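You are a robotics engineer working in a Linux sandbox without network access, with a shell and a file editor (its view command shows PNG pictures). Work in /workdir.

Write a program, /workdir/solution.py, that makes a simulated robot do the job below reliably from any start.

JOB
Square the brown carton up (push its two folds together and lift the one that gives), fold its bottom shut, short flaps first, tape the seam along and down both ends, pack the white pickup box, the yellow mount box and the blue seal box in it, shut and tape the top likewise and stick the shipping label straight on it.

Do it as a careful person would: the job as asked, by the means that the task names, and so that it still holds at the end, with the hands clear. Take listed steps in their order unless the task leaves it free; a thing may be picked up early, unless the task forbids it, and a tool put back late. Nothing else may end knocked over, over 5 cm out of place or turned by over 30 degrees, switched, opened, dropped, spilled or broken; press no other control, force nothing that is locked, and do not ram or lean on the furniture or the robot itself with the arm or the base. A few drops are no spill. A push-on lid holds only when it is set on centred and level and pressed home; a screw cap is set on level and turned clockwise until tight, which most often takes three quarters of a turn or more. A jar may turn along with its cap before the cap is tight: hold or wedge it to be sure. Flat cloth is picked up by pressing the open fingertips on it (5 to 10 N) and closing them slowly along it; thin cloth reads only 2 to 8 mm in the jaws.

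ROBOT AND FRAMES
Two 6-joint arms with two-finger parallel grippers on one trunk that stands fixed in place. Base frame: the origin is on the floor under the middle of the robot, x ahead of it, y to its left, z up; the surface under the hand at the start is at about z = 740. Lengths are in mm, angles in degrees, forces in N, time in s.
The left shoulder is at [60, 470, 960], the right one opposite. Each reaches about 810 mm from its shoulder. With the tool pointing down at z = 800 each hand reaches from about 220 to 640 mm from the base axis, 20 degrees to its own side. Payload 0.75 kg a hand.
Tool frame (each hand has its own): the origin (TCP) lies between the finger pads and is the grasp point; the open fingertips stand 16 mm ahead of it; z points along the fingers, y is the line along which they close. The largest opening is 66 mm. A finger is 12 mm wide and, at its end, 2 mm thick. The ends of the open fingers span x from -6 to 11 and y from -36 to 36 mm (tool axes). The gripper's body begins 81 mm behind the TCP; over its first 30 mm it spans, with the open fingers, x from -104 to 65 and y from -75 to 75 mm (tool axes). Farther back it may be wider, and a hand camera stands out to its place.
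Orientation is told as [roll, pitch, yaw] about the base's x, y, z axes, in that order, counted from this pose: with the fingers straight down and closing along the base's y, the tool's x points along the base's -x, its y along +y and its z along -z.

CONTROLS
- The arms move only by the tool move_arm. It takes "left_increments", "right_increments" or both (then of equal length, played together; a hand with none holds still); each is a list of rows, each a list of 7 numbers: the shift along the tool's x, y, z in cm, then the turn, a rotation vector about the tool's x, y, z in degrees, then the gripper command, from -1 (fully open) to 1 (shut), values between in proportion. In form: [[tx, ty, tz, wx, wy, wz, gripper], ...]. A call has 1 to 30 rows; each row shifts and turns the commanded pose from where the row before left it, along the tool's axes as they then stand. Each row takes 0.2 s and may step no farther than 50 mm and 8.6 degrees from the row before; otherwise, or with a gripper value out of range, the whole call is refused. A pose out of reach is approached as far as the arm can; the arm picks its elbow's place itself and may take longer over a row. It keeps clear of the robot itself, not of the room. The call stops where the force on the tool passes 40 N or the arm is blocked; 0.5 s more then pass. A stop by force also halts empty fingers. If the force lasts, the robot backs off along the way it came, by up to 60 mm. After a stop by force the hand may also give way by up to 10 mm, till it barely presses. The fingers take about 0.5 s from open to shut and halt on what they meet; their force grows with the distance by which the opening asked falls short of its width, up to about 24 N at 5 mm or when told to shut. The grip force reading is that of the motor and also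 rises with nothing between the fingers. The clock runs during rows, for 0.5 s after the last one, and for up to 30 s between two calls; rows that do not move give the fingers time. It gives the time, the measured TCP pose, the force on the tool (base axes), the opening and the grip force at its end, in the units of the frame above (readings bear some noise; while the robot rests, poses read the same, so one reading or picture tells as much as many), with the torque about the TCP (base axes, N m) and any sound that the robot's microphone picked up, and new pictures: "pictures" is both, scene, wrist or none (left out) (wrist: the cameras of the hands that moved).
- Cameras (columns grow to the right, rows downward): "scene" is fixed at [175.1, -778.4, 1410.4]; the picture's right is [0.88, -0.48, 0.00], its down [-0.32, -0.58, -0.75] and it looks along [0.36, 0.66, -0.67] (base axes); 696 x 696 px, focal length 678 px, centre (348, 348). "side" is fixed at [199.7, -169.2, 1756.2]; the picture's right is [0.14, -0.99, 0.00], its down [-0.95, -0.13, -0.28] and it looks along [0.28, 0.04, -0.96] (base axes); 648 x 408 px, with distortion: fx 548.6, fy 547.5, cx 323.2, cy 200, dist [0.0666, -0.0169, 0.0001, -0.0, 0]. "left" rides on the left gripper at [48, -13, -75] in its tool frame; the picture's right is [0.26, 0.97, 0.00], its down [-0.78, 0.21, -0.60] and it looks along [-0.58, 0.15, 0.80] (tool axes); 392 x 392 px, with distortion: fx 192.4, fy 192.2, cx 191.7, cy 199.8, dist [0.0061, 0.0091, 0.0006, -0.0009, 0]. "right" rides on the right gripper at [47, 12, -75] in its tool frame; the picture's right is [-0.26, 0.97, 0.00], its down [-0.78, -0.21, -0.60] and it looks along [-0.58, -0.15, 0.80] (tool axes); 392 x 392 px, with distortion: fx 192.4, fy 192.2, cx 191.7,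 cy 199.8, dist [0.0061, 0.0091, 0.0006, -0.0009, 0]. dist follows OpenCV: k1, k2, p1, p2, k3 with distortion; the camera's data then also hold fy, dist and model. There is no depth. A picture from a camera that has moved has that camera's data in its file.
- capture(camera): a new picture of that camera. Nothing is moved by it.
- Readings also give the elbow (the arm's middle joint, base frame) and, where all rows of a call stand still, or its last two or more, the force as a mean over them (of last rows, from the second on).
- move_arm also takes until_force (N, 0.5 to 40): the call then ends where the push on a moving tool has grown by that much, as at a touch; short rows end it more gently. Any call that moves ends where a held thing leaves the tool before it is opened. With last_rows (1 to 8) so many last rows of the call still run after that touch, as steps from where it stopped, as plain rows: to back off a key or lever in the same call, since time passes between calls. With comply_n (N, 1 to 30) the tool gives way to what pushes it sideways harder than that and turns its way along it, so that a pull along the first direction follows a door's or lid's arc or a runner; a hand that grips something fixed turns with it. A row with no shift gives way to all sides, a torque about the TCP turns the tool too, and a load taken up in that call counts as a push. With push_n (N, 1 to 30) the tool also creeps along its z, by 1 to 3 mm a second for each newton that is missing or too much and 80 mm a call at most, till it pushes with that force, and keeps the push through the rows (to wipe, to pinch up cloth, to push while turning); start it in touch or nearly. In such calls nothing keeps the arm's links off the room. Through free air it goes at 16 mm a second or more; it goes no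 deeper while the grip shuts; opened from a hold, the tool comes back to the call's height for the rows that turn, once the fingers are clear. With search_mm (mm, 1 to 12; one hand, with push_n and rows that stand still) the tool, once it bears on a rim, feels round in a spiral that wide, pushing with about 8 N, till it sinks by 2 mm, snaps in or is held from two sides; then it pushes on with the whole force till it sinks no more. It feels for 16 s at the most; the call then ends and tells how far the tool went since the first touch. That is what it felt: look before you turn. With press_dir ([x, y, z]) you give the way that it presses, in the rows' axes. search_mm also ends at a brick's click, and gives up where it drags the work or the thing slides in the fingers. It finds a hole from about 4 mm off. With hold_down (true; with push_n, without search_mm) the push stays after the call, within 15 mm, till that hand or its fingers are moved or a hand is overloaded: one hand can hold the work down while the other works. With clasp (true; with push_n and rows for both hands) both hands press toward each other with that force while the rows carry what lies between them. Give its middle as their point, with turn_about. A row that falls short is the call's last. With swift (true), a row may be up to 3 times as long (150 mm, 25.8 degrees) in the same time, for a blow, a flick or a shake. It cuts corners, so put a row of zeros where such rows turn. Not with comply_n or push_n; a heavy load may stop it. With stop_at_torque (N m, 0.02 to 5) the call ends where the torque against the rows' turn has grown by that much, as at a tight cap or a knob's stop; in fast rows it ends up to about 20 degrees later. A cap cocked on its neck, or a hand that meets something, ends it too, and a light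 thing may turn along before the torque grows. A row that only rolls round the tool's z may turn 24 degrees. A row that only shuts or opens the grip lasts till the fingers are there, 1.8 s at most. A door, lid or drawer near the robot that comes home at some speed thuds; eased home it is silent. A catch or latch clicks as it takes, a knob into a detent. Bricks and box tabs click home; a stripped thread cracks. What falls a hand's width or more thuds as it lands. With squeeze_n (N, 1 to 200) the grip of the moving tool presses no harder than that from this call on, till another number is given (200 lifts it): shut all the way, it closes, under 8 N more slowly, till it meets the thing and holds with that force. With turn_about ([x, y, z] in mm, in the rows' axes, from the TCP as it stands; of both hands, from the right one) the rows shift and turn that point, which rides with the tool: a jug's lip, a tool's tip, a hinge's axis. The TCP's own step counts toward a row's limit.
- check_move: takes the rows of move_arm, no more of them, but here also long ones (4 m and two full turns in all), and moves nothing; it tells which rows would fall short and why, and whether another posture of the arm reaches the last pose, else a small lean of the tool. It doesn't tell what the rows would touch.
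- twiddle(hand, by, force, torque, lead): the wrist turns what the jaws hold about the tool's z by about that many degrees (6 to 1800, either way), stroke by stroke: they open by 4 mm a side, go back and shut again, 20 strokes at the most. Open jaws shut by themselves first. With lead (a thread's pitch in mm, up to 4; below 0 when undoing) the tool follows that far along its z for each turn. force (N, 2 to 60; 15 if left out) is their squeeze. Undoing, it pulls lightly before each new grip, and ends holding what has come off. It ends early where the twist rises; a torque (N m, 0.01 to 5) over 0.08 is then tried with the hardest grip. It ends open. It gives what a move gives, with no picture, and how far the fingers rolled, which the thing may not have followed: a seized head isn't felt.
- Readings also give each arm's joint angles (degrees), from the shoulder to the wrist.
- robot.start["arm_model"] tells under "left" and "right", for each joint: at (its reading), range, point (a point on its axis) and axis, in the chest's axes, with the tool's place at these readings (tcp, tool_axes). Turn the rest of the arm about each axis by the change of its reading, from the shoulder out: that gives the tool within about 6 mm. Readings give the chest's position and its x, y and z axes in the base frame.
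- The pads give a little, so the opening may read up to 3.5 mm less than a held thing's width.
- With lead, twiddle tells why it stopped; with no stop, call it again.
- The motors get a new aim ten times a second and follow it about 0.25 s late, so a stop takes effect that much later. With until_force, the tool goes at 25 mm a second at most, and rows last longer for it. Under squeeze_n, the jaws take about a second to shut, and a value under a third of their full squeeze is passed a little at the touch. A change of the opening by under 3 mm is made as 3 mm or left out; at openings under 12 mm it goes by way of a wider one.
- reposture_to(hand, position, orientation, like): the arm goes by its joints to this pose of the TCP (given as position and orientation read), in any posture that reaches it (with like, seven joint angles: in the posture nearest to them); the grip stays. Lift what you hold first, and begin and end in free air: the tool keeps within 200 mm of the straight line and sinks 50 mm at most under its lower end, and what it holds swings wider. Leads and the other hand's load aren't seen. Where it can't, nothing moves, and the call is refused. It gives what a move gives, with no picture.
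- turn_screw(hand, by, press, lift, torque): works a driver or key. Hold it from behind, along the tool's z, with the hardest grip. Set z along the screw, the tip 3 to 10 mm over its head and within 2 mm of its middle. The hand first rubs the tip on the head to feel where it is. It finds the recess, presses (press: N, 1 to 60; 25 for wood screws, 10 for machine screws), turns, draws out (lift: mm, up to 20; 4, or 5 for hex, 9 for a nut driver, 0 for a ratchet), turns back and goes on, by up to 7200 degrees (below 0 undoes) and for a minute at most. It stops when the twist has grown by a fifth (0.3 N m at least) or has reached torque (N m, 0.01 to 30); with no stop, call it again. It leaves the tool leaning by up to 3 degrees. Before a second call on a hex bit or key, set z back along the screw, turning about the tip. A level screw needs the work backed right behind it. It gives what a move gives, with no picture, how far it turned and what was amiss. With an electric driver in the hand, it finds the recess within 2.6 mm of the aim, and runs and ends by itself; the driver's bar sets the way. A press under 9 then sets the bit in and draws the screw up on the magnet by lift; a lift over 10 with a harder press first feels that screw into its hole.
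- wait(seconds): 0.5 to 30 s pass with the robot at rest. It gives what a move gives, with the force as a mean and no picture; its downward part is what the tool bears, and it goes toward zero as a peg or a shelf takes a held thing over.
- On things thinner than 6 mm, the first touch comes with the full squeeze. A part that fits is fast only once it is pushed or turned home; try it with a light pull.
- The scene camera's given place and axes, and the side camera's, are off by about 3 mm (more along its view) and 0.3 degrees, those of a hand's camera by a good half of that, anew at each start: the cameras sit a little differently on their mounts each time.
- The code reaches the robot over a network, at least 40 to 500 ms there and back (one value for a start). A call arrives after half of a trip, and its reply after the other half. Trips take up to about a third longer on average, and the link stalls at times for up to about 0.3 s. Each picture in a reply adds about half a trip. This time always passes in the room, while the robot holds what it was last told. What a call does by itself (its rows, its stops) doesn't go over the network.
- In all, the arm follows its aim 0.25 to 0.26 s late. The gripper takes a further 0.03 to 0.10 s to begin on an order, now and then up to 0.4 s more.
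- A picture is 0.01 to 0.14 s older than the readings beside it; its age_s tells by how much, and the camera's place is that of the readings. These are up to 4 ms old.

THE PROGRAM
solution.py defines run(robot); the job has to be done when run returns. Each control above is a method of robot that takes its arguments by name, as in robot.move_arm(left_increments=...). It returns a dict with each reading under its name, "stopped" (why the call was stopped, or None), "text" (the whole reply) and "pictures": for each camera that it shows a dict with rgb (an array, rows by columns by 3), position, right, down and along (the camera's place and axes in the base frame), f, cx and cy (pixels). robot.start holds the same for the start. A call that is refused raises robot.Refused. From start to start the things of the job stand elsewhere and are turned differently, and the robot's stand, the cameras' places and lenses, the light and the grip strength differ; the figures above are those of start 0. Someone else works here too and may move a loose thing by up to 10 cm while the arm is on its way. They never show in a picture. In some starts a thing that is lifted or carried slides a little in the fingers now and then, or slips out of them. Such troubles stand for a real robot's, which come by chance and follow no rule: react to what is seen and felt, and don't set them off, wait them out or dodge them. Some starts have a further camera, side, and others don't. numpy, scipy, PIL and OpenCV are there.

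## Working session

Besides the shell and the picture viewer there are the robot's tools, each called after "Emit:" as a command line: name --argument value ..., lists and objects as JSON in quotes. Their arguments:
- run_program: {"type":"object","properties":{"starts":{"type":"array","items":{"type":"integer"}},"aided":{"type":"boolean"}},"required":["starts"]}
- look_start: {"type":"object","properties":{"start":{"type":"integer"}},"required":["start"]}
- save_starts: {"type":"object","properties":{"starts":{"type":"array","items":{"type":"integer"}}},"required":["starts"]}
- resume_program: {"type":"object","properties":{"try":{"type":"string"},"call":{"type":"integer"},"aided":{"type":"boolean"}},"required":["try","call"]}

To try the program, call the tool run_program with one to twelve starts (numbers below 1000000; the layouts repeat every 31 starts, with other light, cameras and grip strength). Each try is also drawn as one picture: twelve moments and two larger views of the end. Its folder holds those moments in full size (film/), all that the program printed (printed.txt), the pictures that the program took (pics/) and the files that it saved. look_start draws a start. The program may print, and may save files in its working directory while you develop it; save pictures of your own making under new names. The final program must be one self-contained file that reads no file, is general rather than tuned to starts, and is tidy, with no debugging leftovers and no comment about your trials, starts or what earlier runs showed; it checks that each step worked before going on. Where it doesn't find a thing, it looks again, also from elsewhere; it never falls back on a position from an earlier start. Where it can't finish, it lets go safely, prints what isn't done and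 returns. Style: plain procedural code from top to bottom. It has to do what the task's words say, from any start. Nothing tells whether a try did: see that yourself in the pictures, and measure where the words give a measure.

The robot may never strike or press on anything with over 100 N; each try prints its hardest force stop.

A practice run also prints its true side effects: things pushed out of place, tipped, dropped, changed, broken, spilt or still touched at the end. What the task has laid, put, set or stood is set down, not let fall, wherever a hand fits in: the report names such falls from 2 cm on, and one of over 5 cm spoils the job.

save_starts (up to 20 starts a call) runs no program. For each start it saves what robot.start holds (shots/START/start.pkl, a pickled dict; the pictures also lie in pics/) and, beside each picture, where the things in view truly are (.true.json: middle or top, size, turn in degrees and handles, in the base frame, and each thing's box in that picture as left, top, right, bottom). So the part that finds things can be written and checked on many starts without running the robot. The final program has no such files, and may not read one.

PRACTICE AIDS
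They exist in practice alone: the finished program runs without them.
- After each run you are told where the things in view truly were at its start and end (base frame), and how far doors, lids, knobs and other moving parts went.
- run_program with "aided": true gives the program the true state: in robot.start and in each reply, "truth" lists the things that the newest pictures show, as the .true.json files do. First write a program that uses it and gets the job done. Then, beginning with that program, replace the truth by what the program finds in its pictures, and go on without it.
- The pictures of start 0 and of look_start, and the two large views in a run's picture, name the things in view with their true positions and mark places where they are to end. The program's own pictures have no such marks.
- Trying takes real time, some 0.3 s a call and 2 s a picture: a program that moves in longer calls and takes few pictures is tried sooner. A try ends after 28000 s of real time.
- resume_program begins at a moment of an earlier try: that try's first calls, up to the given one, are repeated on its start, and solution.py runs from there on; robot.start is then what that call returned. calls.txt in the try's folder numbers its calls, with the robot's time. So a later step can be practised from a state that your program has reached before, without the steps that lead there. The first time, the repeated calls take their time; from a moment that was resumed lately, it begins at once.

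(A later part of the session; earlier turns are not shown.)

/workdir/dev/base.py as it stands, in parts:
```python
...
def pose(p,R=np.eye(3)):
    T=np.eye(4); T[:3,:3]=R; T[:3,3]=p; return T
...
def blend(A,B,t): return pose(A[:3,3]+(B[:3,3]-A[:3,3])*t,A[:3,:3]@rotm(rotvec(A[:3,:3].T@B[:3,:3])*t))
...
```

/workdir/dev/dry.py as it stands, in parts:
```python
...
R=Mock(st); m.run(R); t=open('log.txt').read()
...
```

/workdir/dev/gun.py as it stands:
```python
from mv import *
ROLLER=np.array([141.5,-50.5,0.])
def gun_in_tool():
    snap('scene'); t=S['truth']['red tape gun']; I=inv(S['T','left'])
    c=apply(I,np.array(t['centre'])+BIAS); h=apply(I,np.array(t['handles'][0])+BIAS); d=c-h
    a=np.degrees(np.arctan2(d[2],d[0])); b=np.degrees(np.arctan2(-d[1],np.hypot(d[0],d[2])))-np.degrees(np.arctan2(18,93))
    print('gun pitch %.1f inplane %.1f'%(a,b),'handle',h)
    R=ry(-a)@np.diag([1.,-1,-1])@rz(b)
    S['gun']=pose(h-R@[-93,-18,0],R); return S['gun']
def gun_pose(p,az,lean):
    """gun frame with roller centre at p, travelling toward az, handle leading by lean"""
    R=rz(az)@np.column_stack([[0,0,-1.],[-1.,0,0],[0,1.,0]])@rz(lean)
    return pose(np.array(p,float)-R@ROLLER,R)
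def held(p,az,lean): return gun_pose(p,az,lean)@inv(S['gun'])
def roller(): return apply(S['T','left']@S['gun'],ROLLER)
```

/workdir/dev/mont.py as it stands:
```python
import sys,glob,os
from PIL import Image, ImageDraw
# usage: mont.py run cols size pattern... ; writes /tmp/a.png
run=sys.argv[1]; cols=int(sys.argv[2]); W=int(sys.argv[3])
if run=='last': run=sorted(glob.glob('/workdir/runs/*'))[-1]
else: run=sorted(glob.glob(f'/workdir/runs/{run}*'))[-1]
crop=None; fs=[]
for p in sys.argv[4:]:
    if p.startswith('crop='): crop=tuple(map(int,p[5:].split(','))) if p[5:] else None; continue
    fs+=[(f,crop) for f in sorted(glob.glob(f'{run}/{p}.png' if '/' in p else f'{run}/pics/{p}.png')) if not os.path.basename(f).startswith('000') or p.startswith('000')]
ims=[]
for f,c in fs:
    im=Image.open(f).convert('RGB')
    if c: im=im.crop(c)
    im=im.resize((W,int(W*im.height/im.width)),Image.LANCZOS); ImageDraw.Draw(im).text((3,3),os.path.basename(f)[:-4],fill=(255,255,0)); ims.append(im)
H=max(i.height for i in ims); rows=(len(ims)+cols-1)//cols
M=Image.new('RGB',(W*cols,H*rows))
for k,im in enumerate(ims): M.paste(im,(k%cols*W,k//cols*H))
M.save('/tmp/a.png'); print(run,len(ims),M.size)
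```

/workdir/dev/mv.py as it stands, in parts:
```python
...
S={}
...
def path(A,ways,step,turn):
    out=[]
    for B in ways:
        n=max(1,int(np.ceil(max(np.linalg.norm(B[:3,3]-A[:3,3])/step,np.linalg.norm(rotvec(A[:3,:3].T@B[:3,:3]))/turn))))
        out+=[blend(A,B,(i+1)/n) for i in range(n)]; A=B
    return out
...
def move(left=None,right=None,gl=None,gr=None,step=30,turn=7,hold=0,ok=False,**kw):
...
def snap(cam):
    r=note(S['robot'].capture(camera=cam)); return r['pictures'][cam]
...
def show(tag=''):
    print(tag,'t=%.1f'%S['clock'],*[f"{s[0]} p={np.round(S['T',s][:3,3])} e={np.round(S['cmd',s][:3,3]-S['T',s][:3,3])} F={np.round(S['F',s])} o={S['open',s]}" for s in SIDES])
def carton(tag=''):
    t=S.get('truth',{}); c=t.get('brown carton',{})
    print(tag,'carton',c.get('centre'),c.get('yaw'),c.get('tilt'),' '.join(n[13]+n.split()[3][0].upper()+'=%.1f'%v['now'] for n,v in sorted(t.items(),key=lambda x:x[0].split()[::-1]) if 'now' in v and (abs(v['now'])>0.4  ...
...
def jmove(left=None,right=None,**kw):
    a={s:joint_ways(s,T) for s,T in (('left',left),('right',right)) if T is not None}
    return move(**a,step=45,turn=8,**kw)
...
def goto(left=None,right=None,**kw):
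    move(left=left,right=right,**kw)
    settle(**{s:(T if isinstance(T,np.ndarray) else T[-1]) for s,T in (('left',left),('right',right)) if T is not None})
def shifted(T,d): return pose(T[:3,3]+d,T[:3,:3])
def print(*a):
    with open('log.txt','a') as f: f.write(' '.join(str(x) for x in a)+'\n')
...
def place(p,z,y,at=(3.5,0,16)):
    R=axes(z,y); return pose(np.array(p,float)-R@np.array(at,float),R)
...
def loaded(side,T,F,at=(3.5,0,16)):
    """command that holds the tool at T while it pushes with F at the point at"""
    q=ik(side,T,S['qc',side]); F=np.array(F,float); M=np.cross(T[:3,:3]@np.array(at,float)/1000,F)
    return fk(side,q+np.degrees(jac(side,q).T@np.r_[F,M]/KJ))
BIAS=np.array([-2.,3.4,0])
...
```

```bash
cd /workdir
cat > dev/kt.py <<'EOF'
from gun import *
Z=np.array([0,0,1.])
def carton_truth(cam='scene'):
    """frame at the tube's centre: x=u, y=v (to the top flaps), z=w (front to back wall)"""
    snap(cam); t=S['truth']; th=np.radians(next((t['brown carton %s wall'%n]['now'] for n in ('left','right') if 'brown carton %s wall'%n in t),S.get('theta',85))); S['theta']=np.degrees(th)
    e=np.array([np.cos(th),0,np.sin(th)]); n=np.array([-e[2],0,e[0]]); X=np.array([1.,0,0]); Y=np.array([0,1.,0])
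    mid={'front':-75*e-1.75*Z,'back':75*e+1.75*Z,'left':-110*X+1.75*n,'right':110*X-1.75*n}; A=[];B=[]
    for k,m in mid.items():
        w=t.get('brown carton' if k=='front' else f'brown carton {k} wall')
        if w: A.append(m); B.append(w['centre'])
        for end,s in (('bottom',-1),('top',1)):
            w=t.get(f'brown carton {k} {end} flap')
            if w: A.append(m+s*Y*(47 if k in('left','right') else 50.5)); B.append(w['pivot'])
    A=np.array(A);B=np.array(B,float)+BIAS; R,res=Rot.align_vectors(B-B.mean(0),A-A.mean(0)); R=R.as_matrix()
    K=pose(B.mean(0)-R@A.mean(0),R); print('K',K[:3,3],'u',R[:,0].round(2).tolist(),'v',R[:,1].round(2).tolist(),'res %.1f'%(res/len(A)**.5),'theta %.1f'%S['theta']); return K
def level(K):
    """frame at the carton's centre with x along it (to the robot's right) and z up"""
    u=K[:3,0]*(1 if K[1,0]<0 else -1); return pose(K[:3,3],rz(np.degrees(np.arctan2(u[1],u[0]))))
def clasp_pose(side,F,phi,out,cone=35,up=0):
    """open fingertips on an end wall; F: x along the carton; phi: where the hand stands round that axis (0 = above)"""
    s=SG[side]; r=rx(phi)@Z; z=-s*np.cos(np.radians(cone))*np.array([1.,0,0])-np.sin(np.radians(cone))*r
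    y=np.cross(r,[1.,0,0])*-s
    return F@place([s*(113.5+out),0,up],z,y,at=(9.5,0,16))
def tip_over(K,sign,h1,to=None,yaw=None):
    F=level(K); a=-45*sign
    P=lambda F,phi,out:{s:clasp_pose(s,F,phi,out) for s in SIDES}
    jmove(**{s:shifted(T,[0,0,90]) for s,T in P(F,a,45).items()},gl=-1,gr=-1); goto(**P(F,a,22)); show('near')
    move(**P(F,a,-16),step=5); show('clasp'); carton_truth()
    G=pose(F[:3,3] if to is None else [*to,0],F[:3,:3] if yaw is None else rz(yaw)); G[2,3]=740+h1
    top=740+175
    ways=[P(pose([*F[:2,3],top],F[:3,:3]),a,-16)]
    for t in np.linspace(0,1,13)[1:]:
        M=blend(F,G,t); M[2,3]=top; ways.append(P(M,a+90*sign*t,-16))
    move(**{s:[w[s] for w in ways] for s in SIDES},step=15); show('turned'); carton_truth()
    move(**P(G,-a,-16),step=8); show('down'); carton_truth()
    move(**P(G,-a,25),step=6); move(**{s:shifted(T,[0,0,100]) for s,T in P(G,-a,50).items()}); return carton_truth()
EOF
cat > solution.py <<'EOF'
import sys; sys.path.insert(0,'/workdir/dev')
from kt import *
S['resume']='034'
@guard
def run(robot):
    K=carton_truth()
    K=tip_over(K,-1,125.5,to=(400,-30))
    carton()
EOF
tail -7 runs/034*/calls.txt; sed -i "s/^    def capture(s,camera).*/    def capture(s,camera): return {'pictures':{camera:None},'truth':s.start.get('truth')}/" dev/dry.py; python dev/dry.py 034 -1; cat /tmp/dry/log.txt | cut -c1-150
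```

```text
44 93.6 s move_arm
45 94.3 s move_arm
46 95.7 s move_arm
47 101.3 s wait
48 101.3 s capture
49 126.9 s wait
50 127.0 s capture
DRY ok 25 s
K [ 397.2 -119.1  818.5] u [0.04, -1.0, -0.0] v [1.0, 0.04, -0.0] res 0.4 theta 85.0
near t=8.6 l p=[379.  24. 830.] e=[ 0. -0.  0.] F=[0 0 0] o=66.0 r p=[ 391. -263.  830.] e=[ 5. -1.  7.] F=[0 0 0] o=66.0
clasp t=11.2 l p=[381. -14. 830.] e=[ 0. -0.  0.] F=[0 0 0] o=66.0 r p=[ 384. -223.  824.] e=[ 5. -1.  6.] F=[0 0 0] o=66.0
K [ 397.2 -119.1  818.5] u [0.04, -1.0, -0.0] v [1.0, 0.04, -0.0] res 0.4 theta 85.0
turned t=19.0 l p=[407.  76. 927.] e=[ 0. -0.  0.] F=[0 0 0] o=66.0 r p=[ 413. -134.  921.] e=[ 4. -1.  6.] F=[0 0 0] o=66.0
K [ 397.2 -119.1  818.5] u [0.04, -1.0, -0.0] v [1.0, 0.04, -0.0] res 0.4 theta 85.0
down t=21.2 l p=[407.  76. 877.] e=[ 0. -0.  0.] F=[0 0 0] o=66.0 r p=[ 412. -133.  871.] e=[ 4. -1.  6.] F=[0 0 0] o=66.0
K [ 397.2 -119.1  818.5] u [0.04, -1.0, -0.0] v [1.0, 0.04, -0.0] res 0.4 theta 85.0
K [ 397.2 -119.1  818.5] u [0.04, -1.0, -0.0] v [1.0, 0.04, -0.0] res 0.4 theta 85.0
 carton [399.0, -116.0, 742.0] -88.0 0 lW=85.0 rW=85.0 back [400.0, -129.0, 895.0]
```

```bash
cd /workdir; sed -i 's/z,y,at=(9.5,0,16))/z,y,at=(-2.5,0,16))/' dev/kt.py; sed -i 's/S\[.raw.,s\]=l\[.cmd.\]\[s\].copy(); S/S["raw",s]=l["cmd"][s].copy(); S/' dev/mv.py
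```

```text
(no output)
```

Emit:
resume_program --try "034_start10" --call 48 --aided true

```text
start 10: the program ran to its end; ended at 122 s after 12 calls; force stops 1, the hardest at 40 N; side effects: pack carton back top is still touched; picture: runs/035_start10/film.png
truly, at the start (base frame, mm): white pickup box middle [309.0, -508.0, 757.0], turned -71.0 degrees; brown carton inside top [344.0, -109.0, 818.0], turned -87.0 degrees; yellow mount box middle [366.0, 218.0, 760.0], turned 34.0 degrees; blue seal box middle [341.0, 96.0, 755.0], turned -35.0 degrees; shipping label middle [568.0, -398.0, 815.0], turned -95.0 degrees; brown carton left bottom flap middle [302.0, -76.0, 748.0], turned to 0.0 degrees (shut 90.0, open 0.0); brown carton left wall middle [387.0, -72.0, 748.0], turned to 2.0 degrees (shut 90.0, open 0.0); brown carton front bottom flap middle [300.0, -111.0, 742.0], turned to 0.0 degrees (shut 90.0, open 0.0); brown carton left top flap middle [471.0, -67.0, 748.0], turned to 0.0 degrees (shut 90.0, open 0.0); brown carton front top flap middle [477.0, -102.0, 742.0], turned to 0.0 degrees (shut 90.0, open 0.0); brown carton back wall middle [396.0, -256.0, 751.0], turned to 178.0 degrees (shut 90.0, open 0.0); brown carton back bottom flap middle [307.0, -261.0, 751.0], turned to 0.0 degrees (shut 90.0, open 0.0); brown carton back top flap middle [484.0, -252.0, 751.0], turned to 0.0 degrees (shut 90.0, open 0.0); label feeder middle [594.0, -400.0, 777.0], turned -95.0 degrees; red tape gun middle [549.0, 230.0, 769.0], turned -78.0 degrees
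truly, at the end (base frame, mm): brown carton middle [393.0, -82.0, 743.0], turned -90.0 degrees; white pickup box middle [309.0, -508.0, 757.0], turned -71.0 degrees; brown carton inside top [350.0, -82.0, 820.0], turned -90.0 degrees; yellow mount box middle [366.0, 218.0, 760.0], turned 34.0 degrees; blue seal box middle [297.0, 326.0, 755.0], turned -35.0 degrees; shipping label middle [568.0, -398.0, 815.0], turned -95.0 degrees; brown carton left wall middle [395.0, 41.0, 819.0], turned to 98.5 degrees (shut 90.0, open 0.0); brown carton back wall middle [396.0, -60.0, 895.0], turned to 81.5 degrees (shut 90.0, open 0.0); brown carton left top flap middle [480.0, 40.0, 817.0], turned to 1.3 degrees (shut 90.0, open 0.0); brown carton back top flap middle [485.0, -60.0, 889.0], turned to 6.1 degrees (shut 90.0, open 0.0); brown carton left bottom flap middle [310.0, 41.0, 820.0], turned to 0.0 degrees (shut 90.0, open 0.0); brown carton right wall middle [394.0, -183.0, 819.0], turned to 98.5 degrees (shut 90.0, open 0.0); brown carton back bottom flap middle [307.0, -59.0, 897.0], turned to 0.0 degrees (shut 90.0, open 0.0); brown carton right top flap middle [479.0, -183.0, 817.0], turned to -0.0 degrees (shut 90.0, open 0.0); brown carton right bottom flap middle [309.0, -182.0, 821.0], turned to 0.0 degrees (shut 90.0, open 0.0); brown carton front top flap middle [482.0, -83.0, 742.0], turned to 1.2 degrees (shut 90.0, open 0.0)
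truly, parts that move: brown carton left bottom flap turns from 90 (shut) to 0 (open) degrees: 0 at the start, 0 to 0 on the way, 0 at the end; brown carton left wall turns from 90 (shut) to 0 (open) degrees: 2 at the start, 2 to 135 on the way, 98.5 at the end; brown carton front bottom flap turns from 90 (shut) to 0 (open) degrees: 0 at the start, 0 to 0.1 on the way, 0.1 at the end; brown carton left top flap turns from 90 (shut) to 0 (open) degrees: 0 at the start, 0 to 1.3 on the way, 1.3 at the end; brown carton front top flap turns from 90 (shut) to 0 (open) degrees: 0 at the start, 0 to 1.2 on the way, 1.2 at the end; brown carton back wall turns from 90 (shut) to 0 (open) degrees: 178 at the start, 45 to 178 on the way, 81.5 at the end; brown carton back bottom flap turns from 90 (shut) to 0 (open) degrees: 0 at the start, 0 to 0 on the way, 0 at the end; brown carton back top flap turns from 90 (shut) to 0 (open) degrees: 0 at the start, 0 to 6.2 on the way, 6.1 at the end
```

```bash
cd /workdir; dev/l | cut -c1-170;  python dev/mont.py last 3 400 crop=130,100,590,480 '0*_scene'
```

```text
/workdir/runs/035_start10
K [ 397.4 -119.1  818.4] u [0.04, -1.0, -0.0] v [1.0, 0.04, -0.0] res 0.3 theta 85.0
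near t=110.1 l p=[386.  30. 824.] e=[ 2. -3.  3.] F=[-5.  4.  5.] o=65.8 r p=[ 399. -268.  823.] e=[-2. -4. -4.] F=[-4.  0.  3.] o=65.9
clasp t=112.5 l p=[400.   9. 817.] e=[-12. -16.   6.] F=[-5. 13.  4.] o=65.8 r p=[ 407. -245.  824.] e=[-10.  14.  -0.] F=[ -6. -11.   4.] o=65.9
K [ 392.8 -118.2  823.1] u [0.01, -1.0, 0.04] v [1.0, 0.01, -0.0] res 0.5 theta 87.2
turned t=120.0 l p=[399.  84. 917.] e=[ 2. -2.  3.] F=[-8.  5.  2.] o=65.8 r p=[ 419. -147.  933.] e=[-10.   5. -13.] F=[-7. -4.  8.] o=65.4
K [391.1 -79.9 818.6] u [-0.01, -1.0, -0.0] v [1.0, -0.01, 0.0] res 0.6 theta 88.9
STOP stopped in row 7 (right hand): the force on the tool passed its limit at 40 N (the readings are from after the
halt t=122.3 l p=[400.  84. 873.] e=[0. 0. 0.] F=[-0.  1. -3.] o=65.8 r p=[ 419. -126.  929.] e=[0. 0. 0.] F=[2. 2. 1.] o=65.7
/workdir/runs/035_start10 5 (1200, 660)
```

View /tmp/a.png

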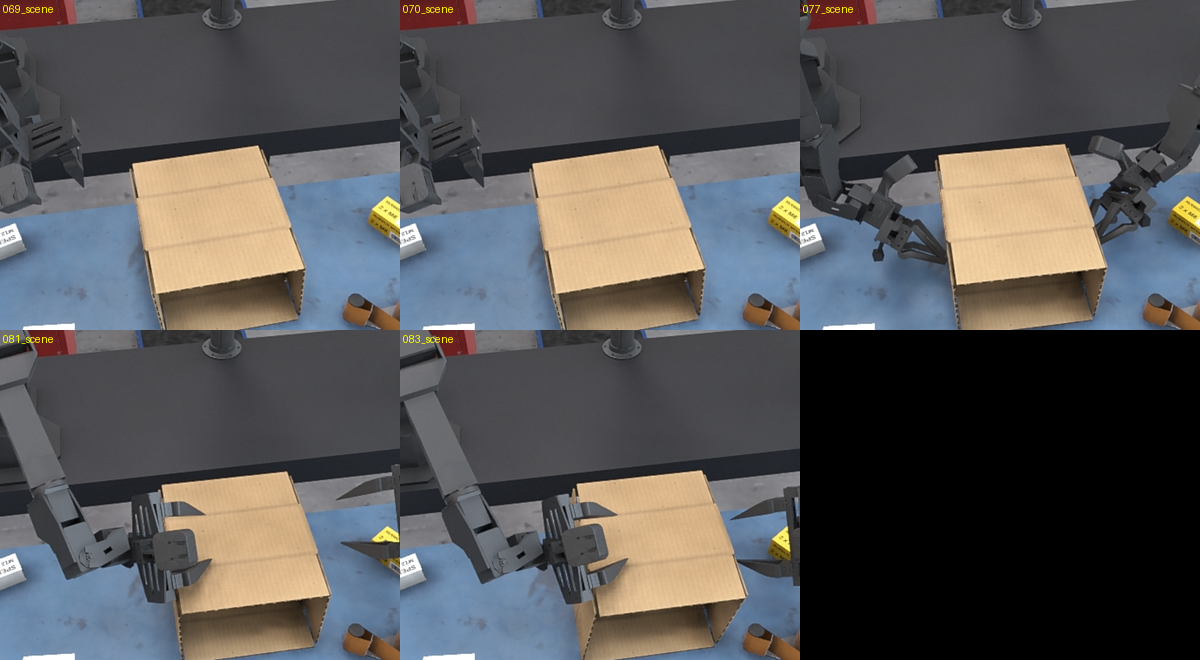

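```bash
cd /workdir; python - <<'EOF'
s=open('dev/kt.py').read()
i=s.index('def tip_over')
s=s[:i]+'''def tip_over(K,sign,h1,to=None,yaw=None,N=10,look=False):
    F=level(K); a=-45*sign
    def P(F,phi,out,N=0): return {s:loaded(s,clasp_pose(s,F,phi,out),-SG[s]*N*F[:3,0],at=(-2.5,0,16)) for s in SIDES}
    jmove(**{s:shifted(T,[0,0,90]) for s,T in P(F,a,45).items()},gl=-1,gr=-1); goto(**P(F,a,22)); show('near')
    move(**P(F,a,0),step=8); move(**P(F,a,0,N),step=5); show('clasp'); carton_truth()
    G=pose(F[:3,3] if to is None else [*to,0],F[:3,:3] if yaw is None else rz(yaw)); G[2,3]=740+h1
    top=740+175
    ways=[P(pose([*F[:2,3],z],F[:3,:3]),a,0,N) for z in np.linspace(F[2,3],top,4)[1:]]
    for t in np.linspace(0,1,16)[1:]:
        M=blend(F,G,t); M[2,3]=top; ways.append(P(M,a+90*sign*t,0,N))
    for i in range(0,18,3 if look else 18):
        move(**{s:[w[s] for w in ways[i:i+(3 if look else 18)]] for s in SIDES},step=15,turn=8); show('turned'); carton_truth()
    move(**P(G,-a,0,N),step=8); show('down'); carton_truth()
    move(**P(G,-a,25),step=6); move(**{s:shifted(T,[0,0,100]) for s,T in P(G,-a,50).items()}); return carton_truth()
'''
open('dev/kt.py','w').write(s)
EOF
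sed -i 's/to=(400,-30))/to=(400,-30),look=True)/' solution.py; python dev/dry.py 034 -1
```

```text
DRY ok 28 s
```

Emit:
resume_program --try "034_start10" --call 48 --aided true

```text
start 10: the program ran to its end; ended at 125 s after 22 calls; force stops 1, the hardest at 40 N; side effects: pack carton back top is still touched; picture: runs/036_start10/film.png
truly, at the start (base frame, mm): white pickup box middle [309.0, -508.0, 757.0], turned -71.0 degrees; brown carton inside top [344.0, -109.0, 818.0], turned -87.0 degrees; yellow mount box middle [366.0, 218.0, 760.0], turned 34.0 degrees; blue seal box middle [341.0, 96.0, 755.0], turned -35.0 degrees; shipping label middle [568.0, -398.0, 815.0], turned -95.0 degrees; brown carton left bottom flap middle [302.0, -76.0, 748.0], turned to 0.0 degrees (shut 90.0, open 0.0); brown carton left wall middle [387.0, -72.0, 748.0], turned to 2.0 degrees (shut 90.0, open 0.0); brown carton front bottom flap middle [300.0, -111.0, 742.0], turned to 0.0 degrees (shut 90.0, open 0.0); brown carton left top flap middle [471.0, -67.0, 748.0], turned to 0.0 degrees (shut 90.0, open 0.0); brown carton front top flap middle [477.0, -102.0, 742.0], turned to 0.0 degrees (shut 90.0, open 0.0); brown carton back wall middle [396.0, -256.0, 751.0], turned to 178.0 degrees (shut 90.0, open 0.0); brown carton back bottom flap middle [307.0, -261.0, 751.0], turned to 0.0 degrees (shut 90.0, open 0.0); brown carton back top flap middle [484.0, -252.0, 751.0], turned to 0.0 degrees (shut 90.0, open 0.0); label feeder middle [594.0, -400.0, 777.0], turned -95.0 degrees; red tape gun middle [549.0, 230.0, 769.0], turned -78.0 degrees
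truly, at the end (base frame, mm): brown carton middle [386.0, -136.0, 745.0], turned -88.0 degrees; white pickup box middle [309.0, -508.0, 757.0], turned -71.0 degrees; yellow mount box middle [366.0, 218.0, 760.0], turned 34.0 degrees; blue seal box middle [297.0, 326.0, 755.0], turned -35.0 degrees; shipping label middle [568.0, -398.0, 815.0], turned -95.0 degrees; brown carton back wall middle [396.0, -109.0, 896.0], turned to 79.9 degrees (shut 90.0, open 0.0); brown carton back top flap middle [484.0, -106.0, 887.0], turned to 4.3 degrees (shut 90.0, open 0.0); brown carton back bottom flap middle [307.0, -113.0, 902.0], turned to 0.0 degrees (shut 90.0, open 0.0); brown carton left wall middle [387.0, -11.0, 821.0], turned to 100.1 degrees (shut 90.0, open 0.0); brown carton left top flap middle [472.0, -8.0, 815.0], turned to 0.3 degrees (shut 90.0, open 0.0); brown carton left bottom flap middle [302.0, -14.0, 826.0], turned to -0.0 degrees (shut 90.0, open 0.0); brown carton right wall middle [395.0, -235.0, 821.0], turned to 100.1 degrees (shut 90.0, open 0.0); brown carton right top flap middle [480.0, -231.0, 815.0], turned to -0.0 degrees (shut 90.0, open 0.0); brown carton right bottom flap middle [311.0, -238.0, 827.0], turned to 0.0 degrees (shut 90.0, open 0.0); brown carton front top flap middle [475.0, -133.0, 742.0], turned to 4.0 degrees (shut 90.0, open 0.0); brown carton front bottom flap middle [298.0, -140.0, 752.0], turned to 0.1 degrees (shut 90.0, open 0.0)
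truly, parts that move: brown carton left bottom flap turns from 90 (shut) to 0 (open) degrees: 0 at the start, 0 to 0 on the way, -0 at the end; brown carton left wall turns from 90 (shut) to 0 (open) degrees: 2 at the start, 2 to 107.5 on the way, 100.1 at the end; brown carton front bottom flap turns from 90 (shut) to 0 (open) degrees: 0 at the start, 0 to 0.1 on the way, 0.1 at the end; brown carton left top flap turns from 90 (shut) to 0 (open) degrees: 0 at the start, 0 to 1.3 on the way, 0.3 at the end; brown carton front top flap turns from 90 (shut) to 0 (open) degrees: 0 at the start, 0 to 4 on the way, 4 at the end; brown carton back wall turns from 90 (shut) to 0 (open) degrees: 178 at the start, 72.5 to 178 on the way, 79.9 at the end; brown carton back bottom flap turns from 90 (shut) to 0 (open) degrees: 0 at the start, 0 to 0 on the way, 0 at the end; brown carton back top flap turns from 90 (shut) to 0 (open) degrees: 0 at the start, 0 to 4.5 on the way, 4.3 at the end
```

```bash
cd /workdir; dev/l | cut -c1-170;  python dev/mont.py last 4 340 crop=130,60,590,480 '0*_scene'
```

```text
/workdir/runs/036_start10
K [ 397.2 -119.1  818.5] u [0.04, -1.0, -0.0] v [1.0, 0.04, -0.0] res 0.4 theta 85.0
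near t=110.3 l p=[387.  31. 824.] e=[ 1. -4.  2.] F=[-4.  5.  5.] o=65.8 r p=[ 399. -268.  822.] e=[-1. -4. -3.] F=[-4.  0.  2.] o=65.9
clasp t=113.5 l p=[386.  11. 821.] e=[-19. -19.   9.] F=[-2. 11.  3.] o=65.8 r p=[ 396. -244.  824.] e=[-11.  15.   1.] F=[ -5. -10.   2.] o=65.9
K [ 396.2 -116.1  818.6] u [0.04, -1.0, -0.0] v [1.0, 0.04, -0.0] res 0.5 theta 89.0
turned t=116.0 l p=[383.   9. 903.] e=[-16. -17.  21.] F=[ 4.  2. -9.] o=65.9 r p=[ 395. -242.  916.] e=[-9. 12.  5.] F=[ 3. -8. -6.] o=65.9
K [ 394.8 -119.6  818.3] u [0.02, -1.0, -0.0] v [1.0, 0.02, -0.0] res 0.5 theta 93.9
turned t=117.4 l p=[374.  20. 906.] e=[ -4. -10.  19.] F=[ 2. -0. -8.] o=65.9 r p=[ 390. -218.  922.] e=[-2.  7.  1.] F=[-6. -4. -2.] o=65.9
K [ 385.8 -116.9  825.8] u [0.03, -1.0, -0.08] v [1.0, 0.03, 0.0] res 0.5 theta 107.5
turned t=118.6 l p=[372.  32. 917.] e=[ 1. -4.  9.] F=[-3.  2. -2.] o=65.8 r p=[ 390. -194.  928.] e=[ 1.  1. -3.] F=[-9. -2.  1.] o=65.9
K [ 384.6 -138.7  818.5] u [0.04, -1.0, -0.0] v [1.0, 0.04, 0.0] res 0.4 theta 85.4
turned t=119.9 l p=[377.  47. 924.] e=[ 1. -2.  2.] F=[-8.  5.  2.] o=65.8 r p=[ 392. -175.  928.] e=[ 0.  1. -3.] F=[-8. -3.  0.] o=65.9
K [ 384.6 -139.2  818.5] u [0.04, -1.0, -0.0] v [1.0, 0.04, 0.0] res 0.4 theta 85.0
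turned t=121.1 l p=[379.  64. 923.] e=[ 2. -1.  2.] F=[-9.  6.  1.] o=65.8 r p=[ 394. -157.  927.] e=[ 1.  1. -2.] F=[-10.  -3.   2.] o=65.9
K [ 384.6 -139.2  818.5] u [0.04, -1.0, -0.0] v [1.0, 0.04, 0.0] res 0.4 theta 85.0
turned t=122.6 l p=[383.  81. 923.] e=[ 2. -0.  2.] F=[-9.  5.  1.] o=65.8 r p=[ 402. -139.  935.] e=[ -6.   2. -11.] F=[-8. -3.  9.] o=65.2
K [ 384.2 -130.7  818.8] u [0.04, -1.0, 0.0] v [1.0, 0.04, -0.0] res 0.5 theta 91.4
STOP stopped in row 7 (right hand): the force on the tool passed its limit at 40 N (the readings are from after the
halt t=124.9 l p=[385.  80. 878.] e=[0. 0. 0.] F=[-1.  1. -3.] o=65.8 r p=[ 406. -122.  930.] e=[0. 0. 0.] F=[-2.  0.  3.] o=65.5
/workdir/runs/036_start10 10 (1360, 930)
```

View /tmp/a.png

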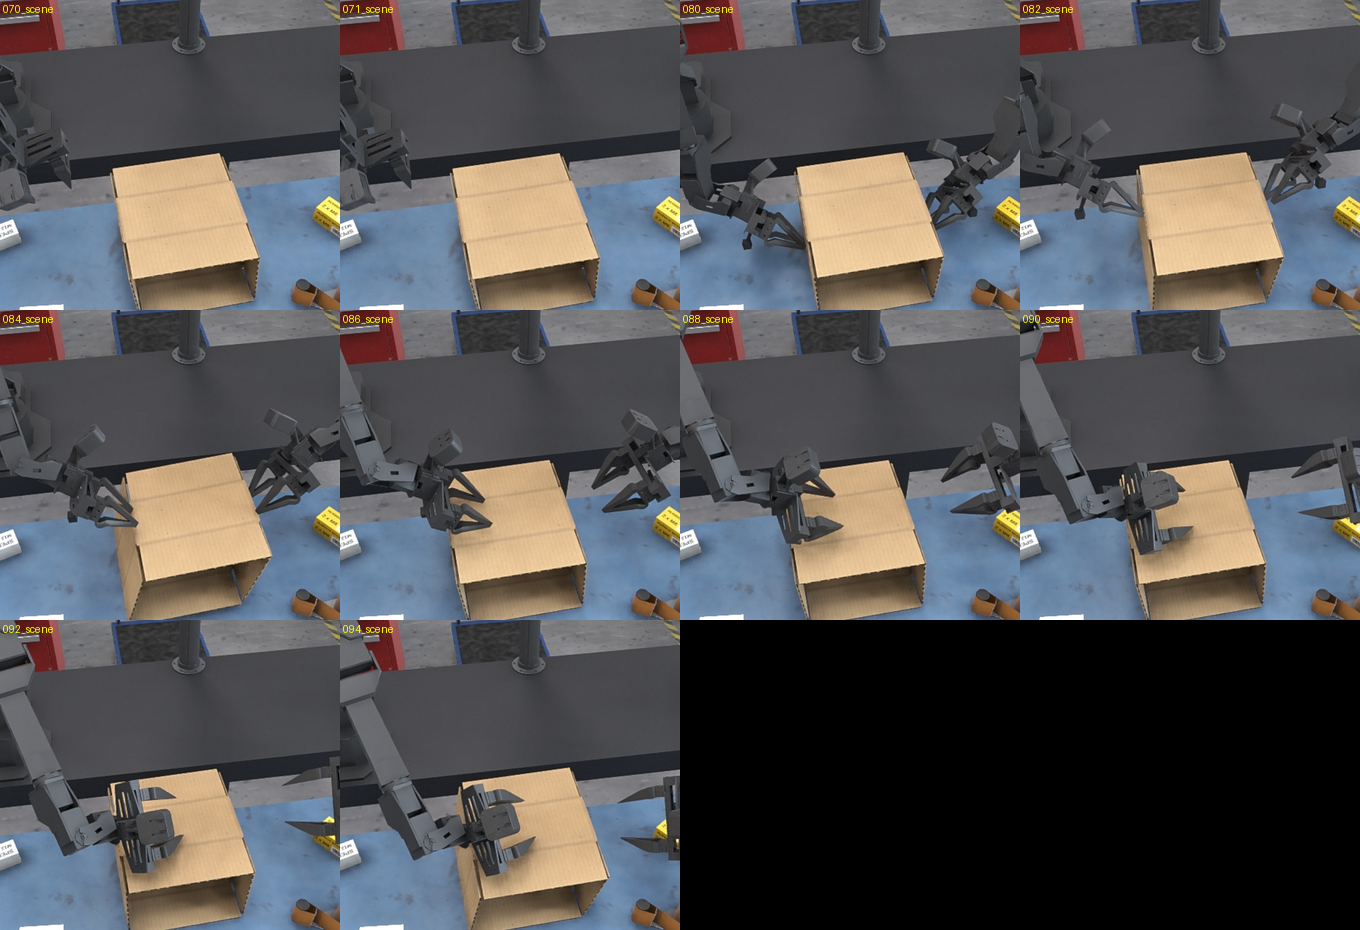

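```bash
cd /workdir; cat > solution.py <<'EOF'
import sys; sys.path.insert(0,'/workdir/dev')
from kt import *
S['resume']='034'
@guard
def run(robot):
    K=carton_truth(); F=level(K)
    def P(dz,out,N=0): return {s:loaded(s,clasp_pose(s,shifted(F,[0,0,dz]),0,out,cone=30),-SG[s]*N*F[:3,0],at=(-2.5,0,16)) for s in SIDES}
    jmove(**{s:shifted(T,[0,0,90]) for s,T in P(0,45).items()},gl=0,gr=0); goto(**P(0,22)); show('near')
    for N in (10,20):
        move(**P(0,0),step=8,ok=True); move(**P(0,0,N),step=5,ok=True); show('clasp'); carton_truth()
        for dz in (12,22,32,50,0):
            move(**P(dz,0,N),step=4,ok=True); show(dz); carton_truth()
EOF
python dev/dry.py 034 -1
```

```text
DRY ok 36 s
```

Emit:
resume_program --try "034_start10" --call 48 --aided true

```text
start 10: the program ran to its end; ended at 136 s after 31 calls; force stops 0; side effects: pack carton right is still touched; pack carton left is still touched; picture: runs/037_start10/film.png
truly, at the start (base frame, mm): white pickup box middle [309.0, -508.0, 757.0], turned -71.0 degrees; brown carton inside top [344.0, -109.0, 818.0], turned -87.0 degrees; yellow mount box middle [366.0, 218.0, 760.0], turned 34.0 degrees; blue seal box middle [341.0, 96.0, 755.0], turned -35.0 degrees; shipping label middle [568.0, -398.0, 815.0], turned -95.0 degrees; brown carton left bottom flap middle [302.0, -76.0, 748.0], turned to 0.0 degrees (shut 90.0, open 0.0); brown carton left wall middle [387.0, -72.0, 748.0], turned to 2.0 degrees (shut 90.0, open 0.0); brown carton front bottom flap middle [300.0, -111.0, 742.0], turned to 0.0 degrees (shut 90.0, open 0.0); brown carton left top flap middle [471.0, -67.0, 748.0], turned to 0.0 degrees (shut 90.0, open 0.0); brown carton front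 top flap middle [477.0, -102.0, 742.0], turned to 0.0 degrees (shut 90.0, open 0.0); brown carton back wall middle [396.0, -256.0, 751.0], turned to 178.0 degrees (shut 90.0, open 0.0); brown carton back bottom flap middle [307.0, -261.0, 751.0], turned to 0.0 degrees (shut 90.0, open 0.0); brown carton back top flap middle [484.0, -252.0, 751.0], turned to 0.0 degrees (shut 90.0, open 0.0); label feeder middle [594.0, -400.0, 777.0], turned -95.0 degrees; red tape gun middle [549.0, 230.0, 769.0], turned -78.0 degrees
truly, at the end (base frame, mm): brown carton middle [377.0, -67.0, 773.0], turned -83.0 degrees; white pickup box middle [309.0, -508.0, 757.0], turned -71.0 degrees; brown carton inside top [330.0, -51.0, 847.0], turned -83.0 degrees; yellow mount box middle [366.0, 218.0, 760.0], turned 34.0 degrees; blue seal box middle [297.0, 326.0, 755.0], turned -35.0 degrees; shipping label middle [568.0, -398.0, 815.0], turned -95.0 degrees; brown carton right wall middle [395.0, -224.0, 860.0], turned to 29.6 degrees (shut 90.0, open 0.0); brown carton left wall middle [370.0, -12.0, 799.0], turned to 29.6 degrees (shut 90.0, open 0.0); brown carton back wall middle [389.0, -169.0, 885.0], turned to 150.4 degrees (shut 90.0, open 0.0); brown carton right bottom flap middle [311.0, -234.0, 860.0], turned to 0.0 degrees (shut 90.0, open 0.0); brown carton left bottom flap middle [286.0, -22.0, 799.0], turned to 0.0 degrees (shut 90.0, open 0.0); brown carton right top flap middle [480.0, -214.0, 860.0], turned to -0.0 degrees (shut 90.0, open 0.0); brown carton back bottom flap middle [300.0, -179.0, 885.0], turned to 0.0 degrees (shut 90.0, open 0.0); brown carton left top flap middle [454.0, -3.0, 798.0], turned to 1.3 degrees (shut 90.0, open 0.0); brown carton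 front bottom flap middle [288.0, -78.0, 773.0], turned to 0.1 degrees (shut 90.0, open 0.0); brown carton back top flap middle [477.0, -158.0, 885.0], turned to 0.0 degrees (shut 90.0, open 0.0)
truly, parts that move: brown carton left bottom flap turns from 90 (shut) to 0 (open) degrees: 0 at the start, 0 to 0 on the way, 0 at the end; brown carton left wall turns from 90 (shut) to 0 (open) degrees: 2 at the start, 2 to 85 on the way, 29.6 at the end; brown carton front bottom flap turns from 90 (shut) to 0 (open) degrees: 0 at the start, 0 to 0.1 on the way, 0.1 at the end; brown carton left top flap turns from 90 (shut) to 0 (open) degrees: 0 at the start, 0 to 1.3 on the way, 1.3 at the end; brown carton front top flap turns from 90 (shut) to 0 (open) degrees: 0 at the start, 0 to 0.1 on the way, 0.1 at the end; brown carton back wall turns from 90 (shut) to 0 (open) degrees: 178 at the start, 95 to 178 on the way, 150.4 at the end; brown carton back bottom flap turns from 90 (shut) to 0 (open) degrees: 0 at the start, 0 to 0 on the way, 0 at the end; brown carton back top flap turns from 90 (shut) to 0 (open) degrees: 0 at the start, 0 to 0 on the way, 0 at the end
```

```bash
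cd /workdir; dev/l | cut -c1-170
```

```text
/workdir/runs/037_start10
K [ 397.2 -119.1  818.5] u [0.04, -1.0, -0.0] v [1.0, 0.04, -0.0] res 0.4 theta 85.0
near t=110.5 l p=[390.  32. 824.] e=[ 1. -3.  2.] F=[-5.  4.  4.] o=33.0 r p=[ 405. -269.  824.] e=[-4. -4. -5.] F=[ 4. -0.  2.] o=33.0
clasp t=113.6 l p=[374.  -3. 824.] e=[-1. -5.  6.] F=[-2.  3.  1.] o=33.0 r p=[ 394. -230.  827.] e=[-1.  1. -1.] F=[-6. -2.  3.] o=33.0
K [ 402.  -124.5  845. ] u [0.07, -0.96, 0.28] v [1.0, 0.07, -0.0] res 0.5 theta 54.0
12 t=115.0 l p=[373.  -2. 826.] e=[ 0. -6. 16.] F=[ 2. -2. -7.] o=33.0 r p=[ 394. -230.  833.] e=[-2.  0.  5.] F=[ 3. -1. -8.] o=33.0
K [ 400.8 -123.1  846. ] u [0.06, -0.96, 0.29] v [1.0, 0.06, 0.0] res 0.5 theta 53.5
22 t=116.3 l p=[374.  -3. 839.] e=[-1. -4. 13.] F=[ 8. -6. -8.] o=33.0 r p=[ 395. -230.  844.] e=[-3.  0.  4.] F=[ 7.  1. -9.] o=33.0
K [ 401.3 -119.6  848. ] u [0.06, -0.95, 0.31] v [1.0, 0.07, 0.0] res 0.5 theta 53.5
32 t=117.5 l p=[374.  -3. 849.] e=[-1. -4. 13.] F=[ 7. -6. -7.] o=33.0 r p=[ 395. -229.  855.] e=[-3. -0.  3.] F=[ 7.  2. -8.] o=33.0
K [ 401.3 -116.2  848.8] u [0.07, -0.95, 0.31] v [1.0, 0.07, 0.0] res 0.5 theta 53.5
50 t=119.2 l p=[373.  -2. 864.] e=[-0. -5. 15.] F=[ 3. -2. -6.] o=33.0 r p=[ 394. -230.  872.] e=[-2.  0.  4.] F=[ 9.  1. -8.] o=33.0
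K [ 401.  -110.8  848.5] u [0.07, -0.95, 0.31] v [1.0, 0.07, -0.0] res 0.5 theta 53.5
0 t=122.4 l p=[376.  -4. 831.] e=[-3. -3. -1.] F=[-4.  5.  5.] o=33.0 r p=[ 393. -229.  829.] e=[-0. -0. -3.] F=[-8. -3.  4.] o=33.0
K [ 401.7 -121.4  835.5] u [0.07, -0.97, 0.23] v [1.0, 0.07, -0.0] res 0.5 theta 49.3
clasp t=126.7 l p=[367. -10. 828.] e=[-13. -14.   8.] F=[-3. 11.  1.] o=33.0 r p=[ 386. -217.  830.] e=[-5.  5. -2.] F=[-4. -6.  3.] o=33.0
K [ 386.3 -125.1  848.5] u [0.04, -0.94, 0.35] v [1.0, 0.04, -0.0] res 0.3 theta 42.6
12 t=128.2 l p=[360. -13. 830.] e=[ -7. -11.  18.] F=[ 5.  0. -8.] o=33.0 r p=[ 386. -216.  835.] e=[-5.  4.  5.] F=[ 1. -3. -7.] o=33.0
K [ 383.  -126.2  851.2] u [0.07, -0.93, 0.37] v [1.0, 0.08, -0.0] res 0.5 theta 40.9
22 t=129.5 l p=[355. -17. 841.] e=[-2. -6. 16.] F=[ 4. -3. -8.] o=33.0 r p=[ 383. -212.  845.] e=[-2.  0.  5.] F=[ 4. -1. -8.] o=33.0
K [ 379.7 -123.7  857.3] u [0.1, -0.9, 0.42] v [0.99, 0.11, 0.0] res 0.5 theta 39.0
32 t=130.8 l p=[354. -18. 851.] e=[-1. -5. 15.] F=[ 6. -4. -7.] o=33.0 r p=[ 383. -212.  856.] e=[-2. -1.  4.] F=[ 5.  0. -8.] o=33.0
K [ 378.7 -120.1  860.7] u [0.1, -0.89, 0.45] v [0.99, 0.11, -0.0] res 0.4 theta 39.2
50 t=132.4 l p=[353. -18. 868.] e=[-0. -5. 16.] F=[ 3. -1. -6.] o=33.0 r p=[ 383. -211.  874.] e=[-2. -1.  5.] F=[ 7.  2. -8.] o=33.0
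K [ 378.3 -112.9  863. ] u [0.1, -0.88, 0.46] v [0.99, 0.11, 0.0] res 0.5 theta 39.7
0 t=135.8 l p=[356. -21. 840.] e=[-3. -2. -4.] F=[-4.  5.  8.] o=33.0 r p=[ 382. -211.  831.] e=[-1. -2. -3.] F=[-4. -5.  4.] o=33.0
K [ 380.6 -114.7  829.6] u [0.11, -0.95, 0.29] v [0.99, 0.12, 0.0] res 0.5 theta 29.6
```

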